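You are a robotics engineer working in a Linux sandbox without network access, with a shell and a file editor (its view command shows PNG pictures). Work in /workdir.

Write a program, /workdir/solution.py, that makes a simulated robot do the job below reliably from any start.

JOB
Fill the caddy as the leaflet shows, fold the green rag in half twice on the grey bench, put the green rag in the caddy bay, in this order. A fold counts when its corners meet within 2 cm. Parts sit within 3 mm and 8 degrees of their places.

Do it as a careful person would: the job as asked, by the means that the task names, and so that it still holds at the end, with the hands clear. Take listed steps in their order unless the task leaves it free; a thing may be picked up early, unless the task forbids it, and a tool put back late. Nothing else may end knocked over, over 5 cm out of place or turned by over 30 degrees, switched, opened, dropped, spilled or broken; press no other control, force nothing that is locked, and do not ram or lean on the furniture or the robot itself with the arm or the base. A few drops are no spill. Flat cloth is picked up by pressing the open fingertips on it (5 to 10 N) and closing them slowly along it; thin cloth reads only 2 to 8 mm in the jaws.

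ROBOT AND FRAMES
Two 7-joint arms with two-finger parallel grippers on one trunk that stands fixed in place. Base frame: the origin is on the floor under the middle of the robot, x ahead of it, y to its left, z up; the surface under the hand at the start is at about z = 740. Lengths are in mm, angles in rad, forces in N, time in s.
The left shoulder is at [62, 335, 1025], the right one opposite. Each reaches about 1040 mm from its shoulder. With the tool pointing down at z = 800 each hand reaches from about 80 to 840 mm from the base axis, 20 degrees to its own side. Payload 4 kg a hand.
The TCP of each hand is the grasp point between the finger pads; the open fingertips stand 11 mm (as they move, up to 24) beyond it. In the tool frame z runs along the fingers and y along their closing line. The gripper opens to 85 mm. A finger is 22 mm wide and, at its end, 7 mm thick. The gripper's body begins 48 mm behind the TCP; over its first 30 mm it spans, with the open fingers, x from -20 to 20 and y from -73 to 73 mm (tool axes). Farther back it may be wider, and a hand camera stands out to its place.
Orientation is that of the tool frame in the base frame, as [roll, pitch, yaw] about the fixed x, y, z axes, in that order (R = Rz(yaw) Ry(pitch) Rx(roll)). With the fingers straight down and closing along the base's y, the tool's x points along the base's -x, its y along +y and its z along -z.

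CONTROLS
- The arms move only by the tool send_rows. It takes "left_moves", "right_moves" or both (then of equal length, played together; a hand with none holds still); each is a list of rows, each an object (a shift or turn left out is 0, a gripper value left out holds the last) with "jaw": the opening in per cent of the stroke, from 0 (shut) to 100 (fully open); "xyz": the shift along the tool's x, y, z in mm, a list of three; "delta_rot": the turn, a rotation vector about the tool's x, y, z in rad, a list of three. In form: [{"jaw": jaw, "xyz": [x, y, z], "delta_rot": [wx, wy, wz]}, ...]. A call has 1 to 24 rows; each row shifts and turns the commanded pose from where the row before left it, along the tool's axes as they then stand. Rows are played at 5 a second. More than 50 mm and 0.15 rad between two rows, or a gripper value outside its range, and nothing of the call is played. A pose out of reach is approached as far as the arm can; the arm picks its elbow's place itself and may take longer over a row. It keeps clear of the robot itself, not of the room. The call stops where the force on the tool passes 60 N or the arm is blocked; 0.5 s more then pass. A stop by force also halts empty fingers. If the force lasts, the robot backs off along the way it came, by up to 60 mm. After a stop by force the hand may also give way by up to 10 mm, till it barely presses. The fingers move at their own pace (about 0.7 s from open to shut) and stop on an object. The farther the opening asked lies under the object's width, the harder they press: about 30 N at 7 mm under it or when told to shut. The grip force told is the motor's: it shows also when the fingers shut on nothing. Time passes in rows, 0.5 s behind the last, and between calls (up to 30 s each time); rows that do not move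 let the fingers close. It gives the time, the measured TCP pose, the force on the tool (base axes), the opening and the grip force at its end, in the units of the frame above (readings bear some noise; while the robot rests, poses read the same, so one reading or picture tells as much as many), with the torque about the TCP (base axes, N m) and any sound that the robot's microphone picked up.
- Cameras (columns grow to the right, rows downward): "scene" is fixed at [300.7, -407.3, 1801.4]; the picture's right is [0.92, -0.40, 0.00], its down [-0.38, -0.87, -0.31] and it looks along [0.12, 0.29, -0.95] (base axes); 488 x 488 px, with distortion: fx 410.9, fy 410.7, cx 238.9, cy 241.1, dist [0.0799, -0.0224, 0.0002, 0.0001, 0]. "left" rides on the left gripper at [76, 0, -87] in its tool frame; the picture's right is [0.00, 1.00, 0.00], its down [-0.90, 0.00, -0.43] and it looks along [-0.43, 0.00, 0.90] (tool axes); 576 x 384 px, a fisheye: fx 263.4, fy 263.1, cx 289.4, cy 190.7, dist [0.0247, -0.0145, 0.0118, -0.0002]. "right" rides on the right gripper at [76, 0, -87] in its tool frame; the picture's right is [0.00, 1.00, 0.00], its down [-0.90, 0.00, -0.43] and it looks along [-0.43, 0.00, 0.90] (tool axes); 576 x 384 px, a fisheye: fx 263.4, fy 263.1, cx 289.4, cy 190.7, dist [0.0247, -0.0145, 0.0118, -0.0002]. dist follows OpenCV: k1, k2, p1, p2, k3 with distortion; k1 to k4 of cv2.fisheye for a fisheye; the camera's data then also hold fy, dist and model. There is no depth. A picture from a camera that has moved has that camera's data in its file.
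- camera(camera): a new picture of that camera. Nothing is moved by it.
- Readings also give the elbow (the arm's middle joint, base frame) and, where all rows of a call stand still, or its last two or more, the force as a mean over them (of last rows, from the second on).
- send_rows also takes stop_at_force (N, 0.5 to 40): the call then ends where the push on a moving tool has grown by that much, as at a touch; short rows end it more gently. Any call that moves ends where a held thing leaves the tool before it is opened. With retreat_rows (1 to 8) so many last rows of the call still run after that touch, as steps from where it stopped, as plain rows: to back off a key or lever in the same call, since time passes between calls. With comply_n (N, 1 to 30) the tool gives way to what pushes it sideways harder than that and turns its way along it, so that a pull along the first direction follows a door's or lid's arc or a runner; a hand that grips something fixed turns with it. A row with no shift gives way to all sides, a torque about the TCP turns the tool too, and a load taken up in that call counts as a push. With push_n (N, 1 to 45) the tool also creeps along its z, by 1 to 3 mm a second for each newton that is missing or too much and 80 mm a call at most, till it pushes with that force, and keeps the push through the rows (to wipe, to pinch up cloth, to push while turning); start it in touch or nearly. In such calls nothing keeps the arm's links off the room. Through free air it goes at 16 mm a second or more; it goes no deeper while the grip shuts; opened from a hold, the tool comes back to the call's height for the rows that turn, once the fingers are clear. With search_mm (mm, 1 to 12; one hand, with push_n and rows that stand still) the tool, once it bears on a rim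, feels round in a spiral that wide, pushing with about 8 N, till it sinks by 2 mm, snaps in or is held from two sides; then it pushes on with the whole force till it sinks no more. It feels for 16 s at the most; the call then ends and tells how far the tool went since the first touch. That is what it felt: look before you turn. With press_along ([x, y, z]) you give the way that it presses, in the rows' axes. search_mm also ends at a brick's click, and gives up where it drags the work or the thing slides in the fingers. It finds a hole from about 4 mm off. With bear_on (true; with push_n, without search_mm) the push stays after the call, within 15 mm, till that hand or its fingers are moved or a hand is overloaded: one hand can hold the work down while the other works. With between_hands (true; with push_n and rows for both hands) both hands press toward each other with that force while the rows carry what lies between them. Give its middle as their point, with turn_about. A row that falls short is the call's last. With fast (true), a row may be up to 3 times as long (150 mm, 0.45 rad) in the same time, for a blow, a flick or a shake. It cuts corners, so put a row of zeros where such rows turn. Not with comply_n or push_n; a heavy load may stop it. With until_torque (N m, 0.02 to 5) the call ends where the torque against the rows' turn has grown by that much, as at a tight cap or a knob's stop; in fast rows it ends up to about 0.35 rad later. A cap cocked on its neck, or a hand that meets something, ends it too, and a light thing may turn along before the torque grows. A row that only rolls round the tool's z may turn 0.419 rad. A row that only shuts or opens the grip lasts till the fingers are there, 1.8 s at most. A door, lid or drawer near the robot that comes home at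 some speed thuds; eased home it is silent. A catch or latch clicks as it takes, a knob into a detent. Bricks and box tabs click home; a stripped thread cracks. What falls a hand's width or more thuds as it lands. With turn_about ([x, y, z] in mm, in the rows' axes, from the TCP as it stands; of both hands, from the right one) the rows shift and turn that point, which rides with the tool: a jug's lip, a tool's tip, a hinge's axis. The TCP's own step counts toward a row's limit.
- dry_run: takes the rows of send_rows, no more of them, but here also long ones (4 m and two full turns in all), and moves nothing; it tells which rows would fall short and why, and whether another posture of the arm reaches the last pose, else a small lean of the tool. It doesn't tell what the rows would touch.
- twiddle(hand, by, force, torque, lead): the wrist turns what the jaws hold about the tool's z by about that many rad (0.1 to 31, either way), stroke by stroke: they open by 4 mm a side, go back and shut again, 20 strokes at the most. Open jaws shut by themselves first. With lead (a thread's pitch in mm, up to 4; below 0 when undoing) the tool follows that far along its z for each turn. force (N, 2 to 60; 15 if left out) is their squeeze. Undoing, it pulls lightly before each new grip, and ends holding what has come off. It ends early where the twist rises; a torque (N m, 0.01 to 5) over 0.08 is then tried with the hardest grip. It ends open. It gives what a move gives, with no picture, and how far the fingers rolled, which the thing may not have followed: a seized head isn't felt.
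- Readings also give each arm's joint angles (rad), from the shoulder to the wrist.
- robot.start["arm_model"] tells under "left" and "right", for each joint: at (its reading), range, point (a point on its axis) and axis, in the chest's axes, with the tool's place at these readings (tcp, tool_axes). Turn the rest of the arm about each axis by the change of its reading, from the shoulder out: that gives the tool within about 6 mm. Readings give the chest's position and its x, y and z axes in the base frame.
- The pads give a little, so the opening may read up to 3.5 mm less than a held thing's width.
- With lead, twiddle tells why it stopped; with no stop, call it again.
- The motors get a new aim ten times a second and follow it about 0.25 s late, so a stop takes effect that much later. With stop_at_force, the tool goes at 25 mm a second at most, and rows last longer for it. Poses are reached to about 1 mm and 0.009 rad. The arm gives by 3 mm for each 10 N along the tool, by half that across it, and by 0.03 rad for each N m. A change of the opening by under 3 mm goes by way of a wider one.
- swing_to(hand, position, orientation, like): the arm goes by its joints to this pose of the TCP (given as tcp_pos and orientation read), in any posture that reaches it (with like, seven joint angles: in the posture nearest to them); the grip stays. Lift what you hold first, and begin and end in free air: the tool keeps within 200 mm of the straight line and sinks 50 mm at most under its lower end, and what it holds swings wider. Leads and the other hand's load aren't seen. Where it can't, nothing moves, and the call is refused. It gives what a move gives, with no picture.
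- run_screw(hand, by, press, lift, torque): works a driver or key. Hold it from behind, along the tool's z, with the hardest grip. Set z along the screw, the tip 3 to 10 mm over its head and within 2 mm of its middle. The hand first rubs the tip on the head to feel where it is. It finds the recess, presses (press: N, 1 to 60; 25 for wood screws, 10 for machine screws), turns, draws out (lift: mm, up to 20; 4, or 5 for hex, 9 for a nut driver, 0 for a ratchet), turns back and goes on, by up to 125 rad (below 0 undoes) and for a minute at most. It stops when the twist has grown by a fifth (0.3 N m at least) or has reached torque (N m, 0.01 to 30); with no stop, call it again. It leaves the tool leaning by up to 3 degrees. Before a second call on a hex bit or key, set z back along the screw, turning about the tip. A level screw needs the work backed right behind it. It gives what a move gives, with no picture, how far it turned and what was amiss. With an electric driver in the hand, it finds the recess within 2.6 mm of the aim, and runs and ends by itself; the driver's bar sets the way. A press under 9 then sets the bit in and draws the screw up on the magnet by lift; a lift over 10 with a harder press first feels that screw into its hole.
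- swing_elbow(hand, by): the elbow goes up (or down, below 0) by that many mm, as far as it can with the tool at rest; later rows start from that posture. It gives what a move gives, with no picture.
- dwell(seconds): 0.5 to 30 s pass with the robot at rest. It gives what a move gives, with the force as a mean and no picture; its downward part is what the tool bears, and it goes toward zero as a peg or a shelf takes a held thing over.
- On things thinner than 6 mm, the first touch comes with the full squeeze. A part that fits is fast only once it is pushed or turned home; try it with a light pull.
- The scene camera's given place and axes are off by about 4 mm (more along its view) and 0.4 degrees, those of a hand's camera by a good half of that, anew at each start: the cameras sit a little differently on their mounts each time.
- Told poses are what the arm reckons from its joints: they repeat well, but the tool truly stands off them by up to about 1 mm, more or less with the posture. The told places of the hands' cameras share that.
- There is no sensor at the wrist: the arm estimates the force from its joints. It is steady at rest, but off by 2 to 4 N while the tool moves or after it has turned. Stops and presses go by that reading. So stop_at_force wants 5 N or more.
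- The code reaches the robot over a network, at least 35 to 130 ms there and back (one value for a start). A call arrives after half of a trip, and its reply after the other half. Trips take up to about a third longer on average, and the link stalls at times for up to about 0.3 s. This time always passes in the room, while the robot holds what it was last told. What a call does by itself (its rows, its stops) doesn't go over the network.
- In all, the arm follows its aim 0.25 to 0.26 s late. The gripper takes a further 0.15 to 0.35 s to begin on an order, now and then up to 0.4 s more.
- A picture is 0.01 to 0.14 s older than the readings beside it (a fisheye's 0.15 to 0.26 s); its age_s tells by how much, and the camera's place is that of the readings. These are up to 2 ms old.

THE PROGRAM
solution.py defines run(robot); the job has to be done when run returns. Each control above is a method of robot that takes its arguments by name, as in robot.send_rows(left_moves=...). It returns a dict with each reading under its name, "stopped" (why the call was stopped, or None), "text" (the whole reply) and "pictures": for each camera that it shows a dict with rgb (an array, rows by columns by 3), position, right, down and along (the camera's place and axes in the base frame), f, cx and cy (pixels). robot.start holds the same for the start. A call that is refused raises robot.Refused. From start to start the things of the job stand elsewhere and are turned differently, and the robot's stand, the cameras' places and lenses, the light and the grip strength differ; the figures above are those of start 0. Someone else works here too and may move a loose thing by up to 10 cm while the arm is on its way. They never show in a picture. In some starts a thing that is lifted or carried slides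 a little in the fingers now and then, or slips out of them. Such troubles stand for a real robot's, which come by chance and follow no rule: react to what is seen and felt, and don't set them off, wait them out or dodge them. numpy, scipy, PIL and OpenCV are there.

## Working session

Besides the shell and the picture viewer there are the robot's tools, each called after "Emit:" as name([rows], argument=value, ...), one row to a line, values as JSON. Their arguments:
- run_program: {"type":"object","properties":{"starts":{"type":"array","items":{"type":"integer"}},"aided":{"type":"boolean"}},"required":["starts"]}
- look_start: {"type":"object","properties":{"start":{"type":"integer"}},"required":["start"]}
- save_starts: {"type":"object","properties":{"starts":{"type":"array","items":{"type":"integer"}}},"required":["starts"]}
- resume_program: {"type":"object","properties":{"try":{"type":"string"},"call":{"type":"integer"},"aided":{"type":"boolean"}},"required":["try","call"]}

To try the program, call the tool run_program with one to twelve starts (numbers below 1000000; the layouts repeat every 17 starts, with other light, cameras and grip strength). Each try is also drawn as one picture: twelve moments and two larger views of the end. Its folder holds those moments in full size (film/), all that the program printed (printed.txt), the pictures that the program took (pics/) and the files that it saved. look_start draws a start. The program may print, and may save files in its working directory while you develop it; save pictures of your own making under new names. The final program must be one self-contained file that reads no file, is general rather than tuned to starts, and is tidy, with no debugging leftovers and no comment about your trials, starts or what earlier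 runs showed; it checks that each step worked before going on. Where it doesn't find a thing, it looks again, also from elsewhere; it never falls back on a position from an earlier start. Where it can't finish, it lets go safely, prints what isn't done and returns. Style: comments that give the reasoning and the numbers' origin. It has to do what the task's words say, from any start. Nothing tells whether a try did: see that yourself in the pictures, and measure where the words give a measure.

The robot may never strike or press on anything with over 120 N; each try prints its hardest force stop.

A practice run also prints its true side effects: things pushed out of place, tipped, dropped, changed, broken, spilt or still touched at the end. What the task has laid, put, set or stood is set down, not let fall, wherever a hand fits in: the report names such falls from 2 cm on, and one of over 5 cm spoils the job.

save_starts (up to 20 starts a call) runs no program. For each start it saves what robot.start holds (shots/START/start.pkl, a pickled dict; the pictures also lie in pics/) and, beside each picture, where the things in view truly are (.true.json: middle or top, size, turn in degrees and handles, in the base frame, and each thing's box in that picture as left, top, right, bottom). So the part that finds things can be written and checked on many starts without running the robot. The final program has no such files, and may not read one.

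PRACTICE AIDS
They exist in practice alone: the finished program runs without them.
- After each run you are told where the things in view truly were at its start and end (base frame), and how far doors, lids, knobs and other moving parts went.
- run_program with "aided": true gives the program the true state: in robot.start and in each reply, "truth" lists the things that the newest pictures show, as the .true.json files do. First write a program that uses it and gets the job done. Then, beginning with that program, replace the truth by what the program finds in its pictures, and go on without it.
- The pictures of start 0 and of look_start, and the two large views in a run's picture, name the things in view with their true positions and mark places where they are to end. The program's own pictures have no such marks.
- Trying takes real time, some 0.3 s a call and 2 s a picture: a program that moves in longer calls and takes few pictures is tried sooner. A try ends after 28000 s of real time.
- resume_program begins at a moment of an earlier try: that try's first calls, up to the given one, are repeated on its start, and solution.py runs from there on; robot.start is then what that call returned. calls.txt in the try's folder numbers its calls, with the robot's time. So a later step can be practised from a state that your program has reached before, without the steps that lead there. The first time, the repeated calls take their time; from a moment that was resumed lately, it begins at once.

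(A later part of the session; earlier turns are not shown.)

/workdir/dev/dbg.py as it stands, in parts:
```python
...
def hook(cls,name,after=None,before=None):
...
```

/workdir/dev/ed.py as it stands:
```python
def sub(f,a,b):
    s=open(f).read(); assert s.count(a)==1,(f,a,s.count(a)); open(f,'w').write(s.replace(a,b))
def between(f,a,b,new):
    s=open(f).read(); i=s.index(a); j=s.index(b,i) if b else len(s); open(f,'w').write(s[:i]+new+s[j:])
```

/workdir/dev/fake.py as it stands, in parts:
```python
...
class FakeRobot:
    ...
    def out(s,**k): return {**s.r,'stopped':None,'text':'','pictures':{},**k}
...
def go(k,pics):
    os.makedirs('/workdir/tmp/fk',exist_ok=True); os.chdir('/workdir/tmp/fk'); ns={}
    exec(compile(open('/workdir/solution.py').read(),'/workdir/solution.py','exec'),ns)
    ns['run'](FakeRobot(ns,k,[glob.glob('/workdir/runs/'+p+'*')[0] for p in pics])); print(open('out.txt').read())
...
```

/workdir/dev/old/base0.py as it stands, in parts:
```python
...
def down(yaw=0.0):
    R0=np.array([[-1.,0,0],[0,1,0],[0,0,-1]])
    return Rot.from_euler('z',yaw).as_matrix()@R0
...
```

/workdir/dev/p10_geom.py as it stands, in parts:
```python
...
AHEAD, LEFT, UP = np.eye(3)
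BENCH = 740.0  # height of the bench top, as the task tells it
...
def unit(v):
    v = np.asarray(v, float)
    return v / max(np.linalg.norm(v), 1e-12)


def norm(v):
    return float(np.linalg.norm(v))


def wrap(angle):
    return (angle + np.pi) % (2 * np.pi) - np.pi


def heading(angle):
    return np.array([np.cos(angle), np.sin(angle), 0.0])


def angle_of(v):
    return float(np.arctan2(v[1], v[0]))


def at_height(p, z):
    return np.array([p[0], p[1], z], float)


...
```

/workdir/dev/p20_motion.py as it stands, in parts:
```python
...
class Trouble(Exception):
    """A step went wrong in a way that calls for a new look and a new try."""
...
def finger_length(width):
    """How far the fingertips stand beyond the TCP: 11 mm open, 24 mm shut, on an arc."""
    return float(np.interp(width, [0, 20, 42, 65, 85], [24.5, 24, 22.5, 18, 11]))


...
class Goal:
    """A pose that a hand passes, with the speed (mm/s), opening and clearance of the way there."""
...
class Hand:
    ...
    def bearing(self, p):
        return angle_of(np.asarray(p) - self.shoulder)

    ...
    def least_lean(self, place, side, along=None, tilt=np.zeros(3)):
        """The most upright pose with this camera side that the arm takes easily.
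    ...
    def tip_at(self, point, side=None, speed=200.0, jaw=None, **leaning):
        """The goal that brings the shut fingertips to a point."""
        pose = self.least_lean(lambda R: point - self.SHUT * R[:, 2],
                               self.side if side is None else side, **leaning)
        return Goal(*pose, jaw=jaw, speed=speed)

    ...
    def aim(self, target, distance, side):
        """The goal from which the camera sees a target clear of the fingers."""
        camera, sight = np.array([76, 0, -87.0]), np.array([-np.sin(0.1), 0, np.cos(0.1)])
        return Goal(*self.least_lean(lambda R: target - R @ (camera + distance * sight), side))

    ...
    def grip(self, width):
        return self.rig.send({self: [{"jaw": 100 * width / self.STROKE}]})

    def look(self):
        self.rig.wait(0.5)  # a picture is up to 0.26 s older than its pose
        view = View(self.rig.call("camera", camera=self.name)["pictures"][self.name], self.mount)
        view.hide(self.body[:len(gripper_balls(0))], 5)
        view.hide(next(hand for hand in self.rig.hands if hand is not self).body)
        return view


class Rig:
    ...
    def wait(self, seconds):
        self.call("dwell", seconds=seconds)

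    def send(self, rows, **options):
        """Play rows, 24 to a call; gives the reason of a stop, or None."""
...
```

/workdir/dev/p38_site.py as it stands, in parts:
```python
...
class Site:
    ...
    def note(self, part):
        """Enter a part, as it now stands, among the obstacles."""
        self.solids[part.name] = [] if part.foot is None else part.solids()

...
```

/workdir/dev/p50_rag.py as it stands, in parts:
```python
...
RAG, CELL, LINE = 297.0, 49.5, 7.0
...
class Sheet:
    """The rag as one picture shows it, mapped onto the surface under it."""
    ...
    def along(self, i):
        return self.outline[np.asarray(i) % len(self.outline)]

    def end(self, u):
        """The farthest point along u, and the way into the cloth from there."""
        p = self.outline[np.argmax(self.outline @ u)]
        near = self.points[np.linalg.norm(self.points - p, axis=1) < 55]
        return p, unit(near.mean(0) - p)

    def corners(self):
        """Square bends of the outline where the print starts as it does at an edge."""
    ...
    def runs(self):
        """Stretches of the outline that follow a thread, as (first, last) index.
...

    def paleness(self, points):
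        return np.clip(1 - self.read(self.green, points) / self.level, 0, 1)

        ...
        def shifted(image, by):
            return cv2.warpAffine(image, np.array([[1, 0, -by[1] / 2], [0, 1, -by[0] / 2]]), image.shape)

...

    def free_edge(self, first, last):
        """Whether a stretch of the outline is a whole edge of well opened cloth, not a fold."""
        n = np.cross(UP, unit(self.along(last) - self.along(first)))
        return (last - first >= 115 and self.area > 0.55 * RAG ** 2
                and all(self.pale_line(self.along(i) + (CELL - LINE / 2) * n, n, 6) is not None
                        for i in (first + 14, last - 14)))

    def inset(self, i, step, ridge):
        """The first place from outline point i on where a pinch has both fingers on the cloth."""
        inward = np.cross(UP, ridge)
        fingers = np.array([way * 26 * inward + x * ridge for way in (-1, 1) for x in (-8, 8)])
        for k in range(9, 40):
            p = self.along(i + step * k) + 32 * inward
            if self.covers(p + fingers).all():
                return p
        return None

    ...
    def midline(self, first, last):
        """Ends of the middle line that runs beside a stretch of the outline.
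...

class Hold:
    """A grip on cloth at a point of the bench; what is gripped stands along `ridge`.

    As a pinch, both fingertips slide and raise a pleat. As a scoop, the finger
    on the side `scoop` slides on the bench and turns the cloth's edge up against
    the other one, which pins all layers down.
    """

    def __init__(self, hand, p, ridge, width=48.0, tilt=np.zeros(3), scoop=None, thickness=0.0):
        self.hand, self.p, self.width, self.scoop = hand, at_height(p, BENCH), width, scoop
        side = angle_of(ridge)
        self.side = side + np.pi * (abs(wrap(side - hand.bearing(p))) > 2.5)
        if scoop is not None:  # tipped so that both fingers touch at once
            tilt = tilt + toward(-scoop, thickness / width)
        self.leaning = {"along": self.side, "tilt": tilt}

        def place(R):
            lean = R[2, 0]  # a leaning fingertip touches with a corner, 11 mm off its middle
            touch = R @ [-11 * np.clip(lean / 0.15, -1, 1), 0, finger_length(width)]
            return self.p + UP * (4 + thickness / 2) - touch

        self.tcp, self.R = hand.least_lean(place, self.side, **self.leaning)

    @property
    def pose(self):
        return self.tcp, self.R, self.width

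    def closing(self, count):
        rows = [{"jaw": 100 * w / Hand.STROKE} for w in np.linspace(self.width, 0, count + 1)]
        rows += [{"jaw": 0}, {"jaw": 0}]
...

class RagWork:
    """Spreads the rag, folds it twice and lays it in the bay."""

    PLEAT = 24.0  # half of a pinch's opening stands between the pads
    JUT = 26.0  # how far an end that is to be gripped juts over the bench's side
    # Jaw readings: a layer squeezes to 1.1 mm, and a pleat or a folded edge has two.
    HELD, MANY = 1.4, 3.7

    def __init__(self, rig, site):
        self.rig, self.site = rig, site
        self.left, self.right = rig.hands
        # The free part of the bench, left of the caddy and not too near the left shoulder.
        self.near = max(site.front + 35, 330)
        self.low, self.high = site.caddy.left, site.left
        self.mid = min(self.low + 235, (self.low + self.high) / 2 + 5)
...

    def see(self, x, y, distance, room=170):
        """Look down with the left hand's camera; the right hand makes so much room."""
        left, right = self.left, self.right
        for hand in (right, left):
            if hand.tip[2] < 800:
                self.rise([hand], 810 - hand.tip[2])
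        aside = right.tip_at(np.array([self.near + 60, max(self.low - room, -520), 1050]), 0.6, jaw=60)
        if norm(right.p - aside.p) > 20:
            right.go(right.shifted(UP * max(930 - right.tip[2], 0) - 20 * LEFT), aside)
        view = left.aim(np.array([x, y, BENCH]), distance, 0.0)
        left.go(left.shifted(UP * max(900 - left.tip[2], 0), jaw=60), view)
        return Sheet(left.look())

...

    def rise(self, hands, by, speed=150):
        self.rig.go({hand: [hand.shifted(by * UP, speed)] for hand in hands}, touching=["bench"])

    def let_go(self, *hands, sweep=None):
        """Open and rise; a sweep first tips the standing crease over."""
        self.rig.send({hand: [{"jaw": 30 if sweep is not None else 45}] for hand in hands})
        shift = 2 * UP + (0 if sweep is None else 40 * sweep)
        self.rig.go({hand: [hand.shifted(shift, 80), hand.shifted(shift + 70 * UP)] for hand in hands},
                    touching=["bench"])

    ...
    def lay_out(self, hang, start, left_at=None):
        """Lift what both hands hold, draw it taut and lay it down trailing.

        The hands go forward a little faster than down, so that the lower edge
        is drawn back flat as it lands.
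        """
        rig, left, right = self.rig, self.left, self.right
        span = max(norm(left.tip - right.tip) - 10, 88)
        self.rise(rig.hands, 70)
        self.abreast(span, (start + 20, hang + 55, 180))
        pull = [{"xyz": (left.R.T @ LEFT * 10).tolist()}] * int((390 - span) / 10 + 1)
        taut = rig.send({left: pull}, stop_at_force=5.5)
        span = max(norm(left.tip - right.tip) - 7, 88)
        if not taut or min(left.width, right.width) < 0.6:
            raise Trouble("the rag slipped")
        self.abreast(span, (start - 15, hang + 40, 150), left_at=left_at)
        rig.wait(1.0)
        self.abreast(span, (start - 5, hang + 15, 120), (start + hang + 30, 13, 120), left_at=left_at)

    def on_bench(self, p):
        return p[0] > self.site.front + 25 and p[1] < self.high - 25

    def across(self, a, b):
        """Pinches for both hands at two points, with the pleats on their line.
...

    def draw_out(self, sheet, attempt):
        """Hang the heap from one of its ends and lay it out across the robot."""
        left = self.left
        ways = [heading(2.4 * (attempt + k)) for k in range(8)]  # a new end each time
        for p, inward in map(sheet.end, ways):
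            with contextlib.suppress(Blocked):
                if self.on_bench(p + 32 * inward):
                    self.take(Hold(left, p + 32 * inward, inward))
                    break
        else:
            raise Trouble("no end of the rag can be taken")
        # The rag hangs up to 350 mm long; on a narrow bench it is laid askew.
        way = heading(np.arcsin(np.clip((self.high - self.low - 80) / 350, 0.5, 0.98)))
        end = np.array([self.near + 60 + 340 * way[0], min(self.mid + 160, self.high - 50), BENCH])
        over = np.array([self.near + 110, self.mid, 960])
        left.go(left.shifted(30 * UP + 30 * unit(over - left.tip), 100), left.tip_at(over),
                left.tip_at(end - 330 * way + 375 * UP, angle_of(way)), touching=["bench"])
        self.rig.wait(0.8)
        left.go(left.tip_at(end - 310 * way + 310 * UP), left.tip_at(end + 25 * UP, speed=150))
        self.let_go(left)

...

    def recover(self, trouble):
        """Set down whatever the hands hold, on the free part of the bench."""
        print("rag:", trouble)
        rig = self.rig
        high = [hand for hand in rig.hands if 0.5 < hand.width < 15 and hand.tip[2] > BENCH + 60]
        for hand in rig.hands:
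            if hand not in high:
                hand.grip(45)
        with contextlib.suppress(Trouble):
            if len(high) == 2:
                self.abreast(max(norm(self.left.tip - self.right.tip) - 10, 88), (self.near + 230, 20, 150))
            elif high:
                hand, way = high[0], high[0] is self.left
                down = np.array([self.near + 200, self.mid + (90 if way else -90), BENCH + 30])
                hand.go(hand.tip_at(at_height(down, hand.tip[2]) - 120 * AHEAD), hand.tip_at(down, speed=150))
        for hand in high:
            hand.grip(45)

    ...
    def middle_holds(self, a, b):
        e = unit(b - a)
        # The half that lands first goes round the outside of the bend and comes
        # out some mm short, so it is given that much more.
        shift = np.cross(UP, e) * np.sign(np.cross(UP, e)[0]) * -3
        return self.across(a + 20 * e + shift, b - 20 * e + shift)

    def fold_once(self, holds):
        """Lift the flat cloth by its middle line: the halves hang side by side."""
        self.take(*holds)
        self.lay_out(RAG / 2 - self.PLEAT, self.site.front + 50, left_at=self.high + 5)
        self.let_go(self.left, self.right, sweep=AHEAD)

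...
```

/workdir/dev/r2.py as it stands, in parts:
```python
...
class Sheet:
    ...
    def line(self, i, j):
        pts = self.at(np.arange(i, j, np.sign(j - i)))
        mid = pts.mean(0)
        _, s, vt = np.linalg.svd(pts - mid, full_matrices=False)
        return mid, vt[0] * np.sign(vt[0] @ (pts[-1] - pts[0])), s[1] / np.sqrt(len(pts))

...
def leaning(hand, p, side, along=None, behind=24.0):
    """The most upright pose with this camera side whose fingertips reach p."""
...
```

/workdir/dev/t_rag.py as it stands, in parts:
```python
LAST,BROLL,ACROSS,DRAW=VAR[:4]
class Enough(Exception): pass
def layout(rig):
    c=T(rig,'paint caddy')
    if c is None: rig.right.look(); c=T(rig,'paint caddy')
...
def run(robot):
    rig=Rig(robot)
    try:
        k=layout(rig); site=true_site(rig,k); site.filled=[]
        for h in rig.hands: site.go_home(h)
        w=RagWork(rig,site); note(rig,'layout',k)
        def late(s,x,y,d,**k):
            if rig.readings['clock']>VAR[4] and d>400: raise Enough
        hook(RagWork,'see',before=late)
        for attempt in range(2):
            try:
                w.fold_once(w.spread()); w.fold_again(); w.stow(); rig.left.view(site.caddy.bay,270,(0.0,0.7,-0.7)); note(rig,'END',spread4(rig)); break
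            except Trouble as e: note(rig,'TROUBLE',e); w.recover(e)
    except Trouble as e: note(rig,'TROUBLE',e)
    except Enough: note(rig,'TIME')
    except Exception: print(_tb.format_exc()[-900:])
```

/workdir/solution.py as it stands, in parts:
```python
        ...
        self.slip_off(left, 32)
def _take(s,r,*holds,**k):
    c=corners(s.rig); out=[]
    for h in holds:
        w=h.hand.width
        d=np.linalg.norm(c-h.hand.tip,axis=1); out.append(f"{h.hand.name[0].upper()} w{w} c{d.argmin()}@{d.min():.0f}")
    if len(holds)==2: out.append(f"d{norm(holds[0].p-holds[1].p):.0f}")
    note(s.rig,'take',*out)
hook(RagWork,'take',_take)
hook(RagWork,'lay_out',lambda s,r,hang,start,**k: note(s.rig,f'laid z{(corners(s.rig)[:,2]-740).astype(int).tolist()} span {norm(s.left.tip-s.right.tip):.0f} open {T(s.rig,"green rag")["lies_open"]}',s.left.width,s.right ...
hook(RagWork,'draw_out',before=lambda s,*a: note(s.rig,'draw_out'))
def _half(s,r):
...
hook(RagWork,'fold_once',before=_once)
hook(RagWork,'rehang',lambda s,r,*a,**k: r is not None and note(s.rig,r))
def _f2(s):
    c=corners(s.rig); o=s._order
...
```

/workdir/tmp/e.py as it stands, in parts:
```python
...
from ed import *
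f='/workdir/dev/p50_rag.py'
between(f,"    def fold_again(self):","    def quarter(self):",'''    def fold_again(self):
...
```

```bash
cd /workdir/dev; cp p50_rag.py old/p50_rag_v3.py; python3 - <<'E'
from ed import *
f='p50_rag.py'
between(f,'    def paleness(self','    def free_edge','')
between(f,'    def free_edge','    def inset','')
between(f,'class Hold:','class RagWork','''class Hold:
    """A pinch at a point of the bench: the fingertips slide and raise a pleat along `ridge`."""

    WIDTH = 48.0

    def __init__(self, hand, p, ridge, tilt=np.zeros(3)):
        self.hand, self.p, self.ridge = hand, at_height(p, BENCH), ridge
        side = angle_of(ridge)
        self.side = side + np.pi * (abs(wrap(side - hand.bearing(p))) > 2.5)
        self.leaning = {"along": self.side, "tilt": tilt}

        def place(R):
            lean = R[2, 0]  # a leaning fingertip touches with a corner, 11 mm off its middle
            return self.p + 4 * UP - R @ [-11 * np.clip(lean / 0.15, -1, 1), 0, finger_length(self.WIDTH)]

        self.tcp, self.R = hand.least_lean(place, self.side, **self.leaning)

    def moved(self, by):
        return Hold(self.hand, self.p + by, self.ridge, self.leaning["tilt"])


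''')
sub(f,'HELD, MANY = 1.4, 3.7','HELD, MANY = 1.4, 3.4')
between(f,'    def see(self','    def rise(self','''    def look_down(self, hand, target, distance, side=0.0):
        hand.go(hand.shifted(UP * max(900 - hand.tip[2], 0), jaw=60), hand.aim(target, distance, side))
        return Sheet(hand.look())

    def see(self, x, y, distance, room=170):
        """Look down with the left hand's camera; the right hand makes so much room."""
        left, right = self.left, self.right
        for hand in (right, left):
            if hand.tip[2] < 800:
                self.rise([hand], 810 - hand.tip[2])
        aside = right.tip_at(np.array([self.near + 60, max(self.low - room, -520), 1050]), 0.6, jaw=60)
        if norm(right.p - aside.p) > 20:
            right.go(right.shifted(UP * max(930 - right.tip[2], 0) - 20 * LEFT), aside)
        return self.look_down(left, np.array([x, y, BENCH]), distance)

    def pinch(self, holds, push):
        """Close on the cloth and lift it a little."""
        rig, open_ = self.rig, 100 * Hold.WIDTH / Hand.STROKE
        high = 220 if max(h.hand.tip[2] for h in holds) > BENCH + 120 else 45
        rig.go({h.hand: [h.hand.tip_at(h.p + high * UP, h.side, jaw=h.WIDTH, tilt=h.leaning["tilt"]),
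                         h.hand.tip_at(h.p + 30 * UP, h.side, **h.leaning),
                         Goal(h.tcp, h.R, speed=60)] for h in holds}, touching=["bench"])
        rig.send({h.hand: [{"jaw": open_}] * 3 for h in holds}, push_n=push)
        closing = [{"jaw": jaw} for jaw in (*np.linspace(open_, 0, 9), 0)]
        rig.send({h.hand: closing for h in holds}, push_n=push)
        self.rise([h.hand for h in holds], 18, 70)
        rig.send({h.hand: [{"jaw": 0}] for h in holds})

    def take(self, *holds, push=6.5, aside=None):
        """Pinch till every hand has the cloth.

        A miss is tried again with more push. If `aside` gives each hand a shift,
        so is a pinch of several layers: that much aside, and with less push.
        """
        holds, pushes = {h.hand: h for h in holds}, dict.fromkeys((h.hand for h in holds), push)
        self.pinch(holds.values(), push)
        for hand, hold in holds.items():
            for retry in range(2):
                if hand.width < self.HELD:
                    pushes[hand] += 1.5
                elif aside and hand.width > self.MANY and not retry:
                    hold, pushes[hand] = hold.moved(aside[hand]), push - 1.5
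                else:
                    break
                hand.grip(Hold.WIDTH)
                self.pinch([hold], pushes[hand])
        if min(hand.width for hand in holds) < self.HELD:
            raise Trouble("the fingers missed the cloth")

''')
sub(f,'int((390 - span) / 10 + 1)','int((430 - span) / 10 + 1)')
between(f,'    def draw_out','    def recover','''    def draw_out(self, ends):
        """Hang the rag from the first end that the left hand can take, and lay it down trailing.

        Gives the place and the way from which it was drawn; the hand still holds.
        """
        left = self.left
        for p, inward in ends:
            with contextlib.suppress(Blocked):
                if self.on_bench(p + 32 * inward):
                    self.take(Hold(left, p + 32 * inward, -inward))
                    break
        else:
            raise Trouble("no end of the rag can be taken")
        # The rag hangs up to 400 mm long; on a narrow bench it is laid askew.
        side = np.arcsin(np.clip((self.high - self.low - 30) / 450, 0.6, 0.97))
        way, first = heading(side), np.array([self.near + 30, self.low + 60, BENCH])
        over = np.array([self.near + 110, self.mid, 960])
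        left.go(left.shifted(30 * UP + 30 * unit(over - left.tip), 100), left.tip_at(over),
                left.tip_at(first + 70 * way + 420 * UP, side), left.tip_at(first + 415 * UP, side, 100),
                touching=["bench"])
        self.rig.wait(0.8)
        left.go(left.tip_at(first + 450 * way + 20 * UP, speed=150))
        return first, way

    def open_up(self, sheet, attempt):
        """Get two neighbouring corners into the hands and lay the rag down from them.

        Whatever hangs lowest is a corner, and it trails last when the rag is laid
        down. Hung from one place, that gives a first corner; hung taut between
        that place and this corner, it gives one of the corner's neighbours.
        """
        left, right = self.left, self.right
        ends = [(c.p, unit(c.ahead + c.back)) for c in sheet.corners()][attempt % 3:]
        first, way = self.draw_out(ends + [sheet.end(heading(2.4 * (attempt + k))) for k in range(8)])
        if left.width > self.MANY:  # the pinch has kept folds together
            self.let_go(left)
            sheet = self.look_down(left, first + 170 * way, 480)
            self.draw_out([sheet.end(-heading(angle_of(way) + off)) for off in (0, 0.5, -0.5)])
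        tip, inward = self.look_down(right, first + 130 * way, 380, 0.6).end(-way)
        self.take(Hold(right, tip + 32 * inward, inward))
        self.lay_out(245, self.near - 10)
        self.let_go(left)
        sheet = self.look_down(left, np.array([self.near + 140, right.tip[1] + 200, BENCH]), 480)
        if sheet.area < 0.65 * RAG ** 2:
            tip, inward = sheet.end(-AHEAD)
            edge = unit((tip - right.tip) * [1, 1, 0])
            inward = np.cross(UP, edge) * np.sign(np.cross(UP, edge) @ inward)
            ridge = heading(min(angle_of(edge) % (2 * np.pi), 2.0))  # the wrist turns no farther
            self.take(Hold(left, tip - 20 * edge + 30 * inward, ridge), aside={left: 6 * edge})
            self.lay_out(245, self.near - 10)
        self.let_go(*[hand for hand in self.rig.hands if hand.width < 20])

    def rehang(self, sheet):
        """Hang the rag from the edge that has trailed and lay it down anew; tells whether it could."""
        for first, last in sorted(sheet.runs(), key=lambda run: run[0] - run[1]):
            e = unit(sheet.along(last) - sheet.along(first))
            a, b = sheet.inset(first, 1, e), sheet.inset(last, -1, e)
            if e[1] < -0.7 and last - first > 85 and a is not None and b is not None:
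                with contextlib.suppress(Blocked):
                    flap = np.clip(RAG - 2 * (last - first), 10, 60) * e  # what the edge lacks is folded in
                    self.take(*self.across(a, b), aside={self.left: flap, self.right: -flap})
                    self.lay_out(245, self.near - 10)
                    self.let_go(self.left, self.right)
                    return True
        return False

    def spread(self, tries=0):
        """Work the rag flat; gives the holds on its middle line.

        Once it is open, so many `tries` are spent on its near edge.
        """
        for attempt in range(20):
            try:
                sheet = self.see(self.near + 155, self.mid, 510)
                for run in sheet.runs():
                    ends = sheet.midline(*run)
                    if ends:
                        with contextlib.suppress(Blocked):
                            return self.middle_holds(*ends)
                tries -= 1
                if tries < 0 or not self.rehang(sheet):
                    self.open_up(sheet, attempt)
                    tries = 3
            except Trouble as trouble:
                self.recover(trouble)
        raise Trouble("the rag could not be spread")

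''')
between('dbg_rag.py','def _take','hook(RagWork,\'lay_out\'','''def _take(s,r,holds,push):
    c=corners(s.rig); out=[]
    for h in holds:
        w=h.hand.width
        d=np.linalg.norm(c-h.hand.tip,axis=1); out.append(f"{h.hand.name[0].upper()} w{w} c{d.argmin()}@{d.min():.0f}")
    note(s.rig,'pinch',push,*out)
hook(RagWork,'pinch',_take)
''')
sub('dbg_rag.py',"hook(RagWork,'draw_out',before=lambda s,*a: note(s.rig,'draw_out'))","hook(RagWork,'open_up',before=lambda s,*a: note(s.rig,'OPEN'))")
sub('dbg_rag.py',"hook(RagWork,'rehang',lambda s,r,*a,**k: r is not None and note(s.rig,r))\n","")
sub('dbg_rag.py',"f'laid z{(corners(s.rig)[:,2]-740).astype(int).tolist()} span","f'laid span")
sub('t_rag.py','w.fold_once(w.spread())','w.fold_once(w.spread(2*attempt))')
E
./var.sh "[14,0.8,62,100,300]" p30_sight.py p35_things.py p38_site.py p50_rag.py dbg_rag.py t_site.py t_rag.py; cat fake.py | head -40
```

```text
import sys,os,pickle,glob,numpy as np
sys.path.insert(0,'/workdir/dev'); import util
from scipy.spatial.transform import Rotation
class FakeRobot:
    """kinematics only; pictures come from a list of saved files"""
    class Refused(Exception): pass
    def __init__(s,ns,k,pics):
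        s.ns=ns; s.start=util.start(k); s.truth=[t for t in pickle.load(open('/workdir/tmp/lay.pkl','rb'))[k].values()]; s.start['truth']=s.truth
        s.r={k:v for k,v in s.start.items() if k not in('pictures','arm_model')}; s.pics=list(pics); s.rig=ns['Rig'](s); s.held=2.6
    def out(s,**k): return {**s.r,'stopped':None,'text':'','pictures':{},**k}
    def dwell(s,seconds): s.r['clock']+=seconds; return s.out()
    def swing_to(s,hand,position,orientation,like): s.r[hand+'_joint angles']=like; return s.out()
    def camera(s,camera):
        x=pickle.load(open(s.pics.pop(0) if len(s.pics)>1 else s.pics[0],'rb')); 
        if isinstance(x,tuple): s.r['truth']=x[1]+[t for t in s.truth if t['name'] not in [a['name'] for a in x[1]]]
        return s.out(pictures={camera:x[0] if isinstance(x,tuple) else x})
    def send_rows(s,stop_at_force=None,fast=False,**a):
        for h in s.rig.hands:
            rows=a.get(h.name+'_moves') or []; n=h.name; assert len(rows)<=24
            if stop_at_force: rows=rows[:2]
            p=np.array(s.r[n+'_tcp_pos']); R=Rotation.from_euler('xyz',s.r[n+'_orientation']).as_matrix(); q=np.array(s.r[n+'_joint angles'])
            for row in rows:
                d=np.array(row.get('xyz',[0,0,0.])); w=np.array(row.get('delta_rot',[0,0,0.])); assert np.linalg.norm(d)<=50*(1+2*fast) and np.linalg.norm(w)<=.15*(1+2*fast),row
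                p=p+R@d; R=R@Rotation.from_rotvec(w).as_matrix()
                if 'jaw' in row: assert 0<=row['jaw']<=100; s.r[n+'_gripper_width']=max(row['jaw']*.85,s.held)
            if rows:
                q2=h.posture(p,R); q=q if q2 is None else q2
                s.r.update({n+'_tcp_pos':p.tolist(),n+'_orientation':Rotation.from_matrix(R).as_euler('xyz').tolist(),n+'_joint angles':q.tolist(),n+'_elbow':h.arm.forward(q)[2][3].tolist()})
        s.r['clock']+=.2*max(len(a.get(k) or []) for k in('left_moves','right_moves'))+.5
        return s.out(stopped='as was asked' if stop_at_force else None)
def go(k,pics):
    os.makedirs('/workdir/tmp/fk',exist_ok=True); os.chdir('/workdir/tmp/fk'); ns={}
    exec(compile(open('/workdir/solution.py').read(),'/workdir/solution.py','exec'),ns)
    ns['run'](FakeRobot(ns,k,[glob.glob('/workdir/runs/'+p+'*')[0] for p in pics])); print(open('out.txt').read())
if __name__=='__main__': go(int(sys.argv[1]),sys.argv[2:])
```

```bash
cd /workdir/dev; export OMP_NUM_THREADS=1; for k in 5 2 13; do python3 fake.py $k 050_start5/v001 050_start5/v003 050_start5/v004 050_start3/v008 050_start3/v009 050_start3/v010 2>&1 | cut -c1-160 | head -22; done
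```

```text
 "/workdir/solution.py", line 1878, in run
    for h in rig.hands: site.go_home(h)
                        ~~~~~~~~~~~~^^^
  File "/workdir/solution.py", line 1061, in go_home
    hand.travel(hand.tip_at(np.array([450.0, y, 1060.0]), 0.0), jaw=Hand.STROKE)
    ~~~~~~~~~~~^^^^^^^^^^^^^^^^^^^^^^^^^^^^^^^^^^^^^^^^^^^^^^^^^^^^^^^^^^^^^^^^^
  File "/workdir/solution.py", line 439, in travel
    self.raise_elbow()
    ~~~~~~~~~~~~~~~~^^
  File "/workdir/solution.py", line 373, in raise_elbow
    self.rig.call("swing_elbow", hand=self.name, by=200)
    ~~~~~~~~~~~~~^^^^^^^^^^^^^^^^^^^^^^^^^^^^^^^^^^^^^^^
  File "/workdir/solution.py", line 571, in _call
    rep=_oldcall(self,control,**a)
  File "/workdir/solution.py", line 481, in call
    reply = getattr(self.robot, control)(**arguments)
            ~~~~~~~^^^^^^^^^^^^^^^^^^^^^
AttributeError: 'FakeRobot' object has no attribute 'swing_elbow'


 "/workdir/solution.py", line 1878, in run
    for h in rig.hands: site.go_home(h)
                        ~~~~~~~~~~~~^^^
  File "/workdir/solution.py", line 1061, in go_home
    hand.travel(hand.tip_at(np.array([450.0, y, 1060.0]), 0.0), jaw=Hand.STROKE)
    ~~~~~~~~~~~^^^^^^^^^^^^^^^^^^^^^^^^^^^^^^^^^^^^^^^^^^^^^^^^^^^^^^^^^^^^^^^^^
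  File "/workdir/solution.py", line 439, in travel
    self.raise_elbow()
    ~~~~~~~~~~~~~~~~^^
  File "/workdir/solution.py", line 373, in raise_elbow
    self.rig.call("swing_elbow", hand=self.name, by=200)
    ~~~~~~~~~~~~~^^^^^^^^^^^^^^^^^^^^^^^^^^^^^^^^^^^^^^^
  File "/workdir/solution.py", line 571, in _call
    rep=_oldcall(self,control,**a)
  File "/workdir/solution.py", line 481, in call
    reply = getattr(self.robot, control)(**arguments)
            ~~~~~~~^^^^^^^^^^^^^^^^^^^^^
AttributeError: 'FakeRobot' object has no attribute 'swing_elbow'


 "/workdir/solution.py", line 1878, in run
    for h in rig.hands: site.go_home(h)
                        ~~~~~~~~~~~~^^^
  File "/workdir/solution.py", line 1061, in go_home
    hand.travel(hand.tip_at(np.array([450.0, y, 1060.0]), 0.0), jaw=Hand.STROKE)
    ~~~~~~~~~~~^^^^^^^^^^^^^^^^^^^^^^^^^^^^^^^^^^^^^^^^^^^^^^^^^^^^^^^^^^^^^^^^^
  File "/workdir/solution.py", line 439, in travel
    self.raise_elbow()
    ~~~~~~~~~~~~~~~~^^
  File "/workdir/solution.py", line 373, in raise_elbow
    self.rig.call("swing_elbow", hand=self.name, by=200)
    ~~~~~~~~~~~~~^^^^^^^^^^^^^^^^^^^^^^^^^^^^^^^^^^^^^^^
  File "/workdir/solution.py", line 571, in _call
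    rep=_oldcall(self,control,**a)
  File "/workdir/solution.py", line 481, in call
    reply = getattr(self.robot, control)(**arguments)
            ~~~~~~~^^^^^^^^^^^^^^^^^^^^^
AttributeError: 'FakeRobot' object has no attribute 'swing_elbow'
```

```bash
cd /workdir/dev; export OMP_NUM_THREADS=1; sed -i 's/^    def camera(s,camera):/    def swing_elbow(s,hand,by): return s.out()\n    def camera(s,camera):/' fake.py; for k in 5 2 13; do python3 fake.py $k 050_start5/v001 050_start5/v003 050_start5/v004 050_start3/v008 050_start3/v009 050_start3/v010 2>&1 | cut -c1-130 | head -20; done
```

```text
[5 v0 t=14] layout 5
[9 v1 t=17] OPEN
[14 v1 t=26] pinch 6.5 L w2.6 c3@40
[25 v2 t=48] pinch 6.5 R w2.6 c1@40
[31 v2 t=60] laid span 335 open 0.37 2.6 2.6
[41 v3 t=76] pinch 6.5 L w2.6 c2@50
[47 v3 t=90] laid span 240 open 0.46 2.6 2.6
[53 v4 t=99] OPEN
[58 v4 t=107] pinch 6.5 L w2.6 c1@50
[70 v5 t=130] pinch 6.5 R w2.6 c1@49
[76 v5 t=140] laid span 429 open 0.87 2.6 2.6
[87 v7 t=152] FOLD1 line at [137.6, 146.7] z [1, 3, 8, 14]
[92 v7 t=162] pinch 6.5 L w2.6 c2@80 R w2.6 c1@82
[98 v7 t=174] laid span 247 open 0.86 2.6 2.6
[104 v8 t=185] TROUBLE the first fold came out 289 by 251 mm
rag: the first fold came out 289 by 251 mm
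[110 v9 t=191] FOLD1 line at [137.6, 146.7] z [1, 3, 8, 14]
[115 v9 t=201] pinch 6.5 L w2.6 c2@80 R w2.6 c1@82
[121 v9 t=213] laid span 247 open 0.86 2.6 2.6
[127 v10 t=224] TROUBLE the first fold came out 289 by 251 mm
[5 v0 t=13] layout 2
[9 v1 t=18] OPEN
rag: no end of the rag can be taken
[14 v2 t=21] OPEN
[20 v2 t=32] pinch 6.5 L w2.6 c3@35
rag: the way is blocked by the caddy's wall
[33 v4 t=53] OPEN
[38 v4 t=62] pinch 6.5 L w2.6 c2@31
[49 v5 t=82] pinch 6.5 R w2.6 c1@49
rag: the rag slipped
[60 v6 t=100] FOLD1 line at [137.6, 146.7] z [1, 3, 8, 14]
[60 v6 t=100] TROUBLE the way is blocked by the bay
rag: the way is blocked by the bay
[65 v7 t=103] FOLD1 line at [137.6, 146.7] z [1, 3, 8, 14]
[65 v7 t=103] TROUBLE the way is blocked by the bay
rag: the way is blocked by the bay

[5 v0 t=13] layout 13
[9 v1 t=17] OPEN
[14 v1 t=26] pinch 6.5 L w2.6 c3@40
[25 v2 t=48] pinch 6.5 R w2.6 c1@40
[31 v2 t=58] laid span 415 open 0.37 2.6 2.6
rag: the way is blocked by the other arm
[43 v4 t=71] OPEN
[48 v4 t=79] pinch 6.5 L w2.6 c1@50
[60 v5 t=102] pinch 6.5 R w2.6 c1@50
rag: the rag slipped
[71 v6 t=118] FOLD1 line at [137.6, 146.7] z [1, 3, 8, 14]
[76 v6 t=128] pinch 6.5 L w2.6 c2@80 R w2.6 c1@82
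[82 v6 t=141] laid span 247 open 0.86 2.6 2.6
[88 v7 t=152] TROUBLE the first fold came out 289 by 251 mm
rag: the first fold came out 289 by 251 mm
[94 v8 t=159] FOLD1 line at [137.6, 146.7] z [1, 3, 8, 14]
[99 v8 t=169] pinch 6.5 L w2.6 c2@80 R w2.6 c1@82
[105 v8 t=182] laid span 247 open 0.86 2.6 2.6
[111 v9 t=194] TROUBLE the first fold came out 289 by 251 mm
rag: the first fold came out 289 by 251 mm
```

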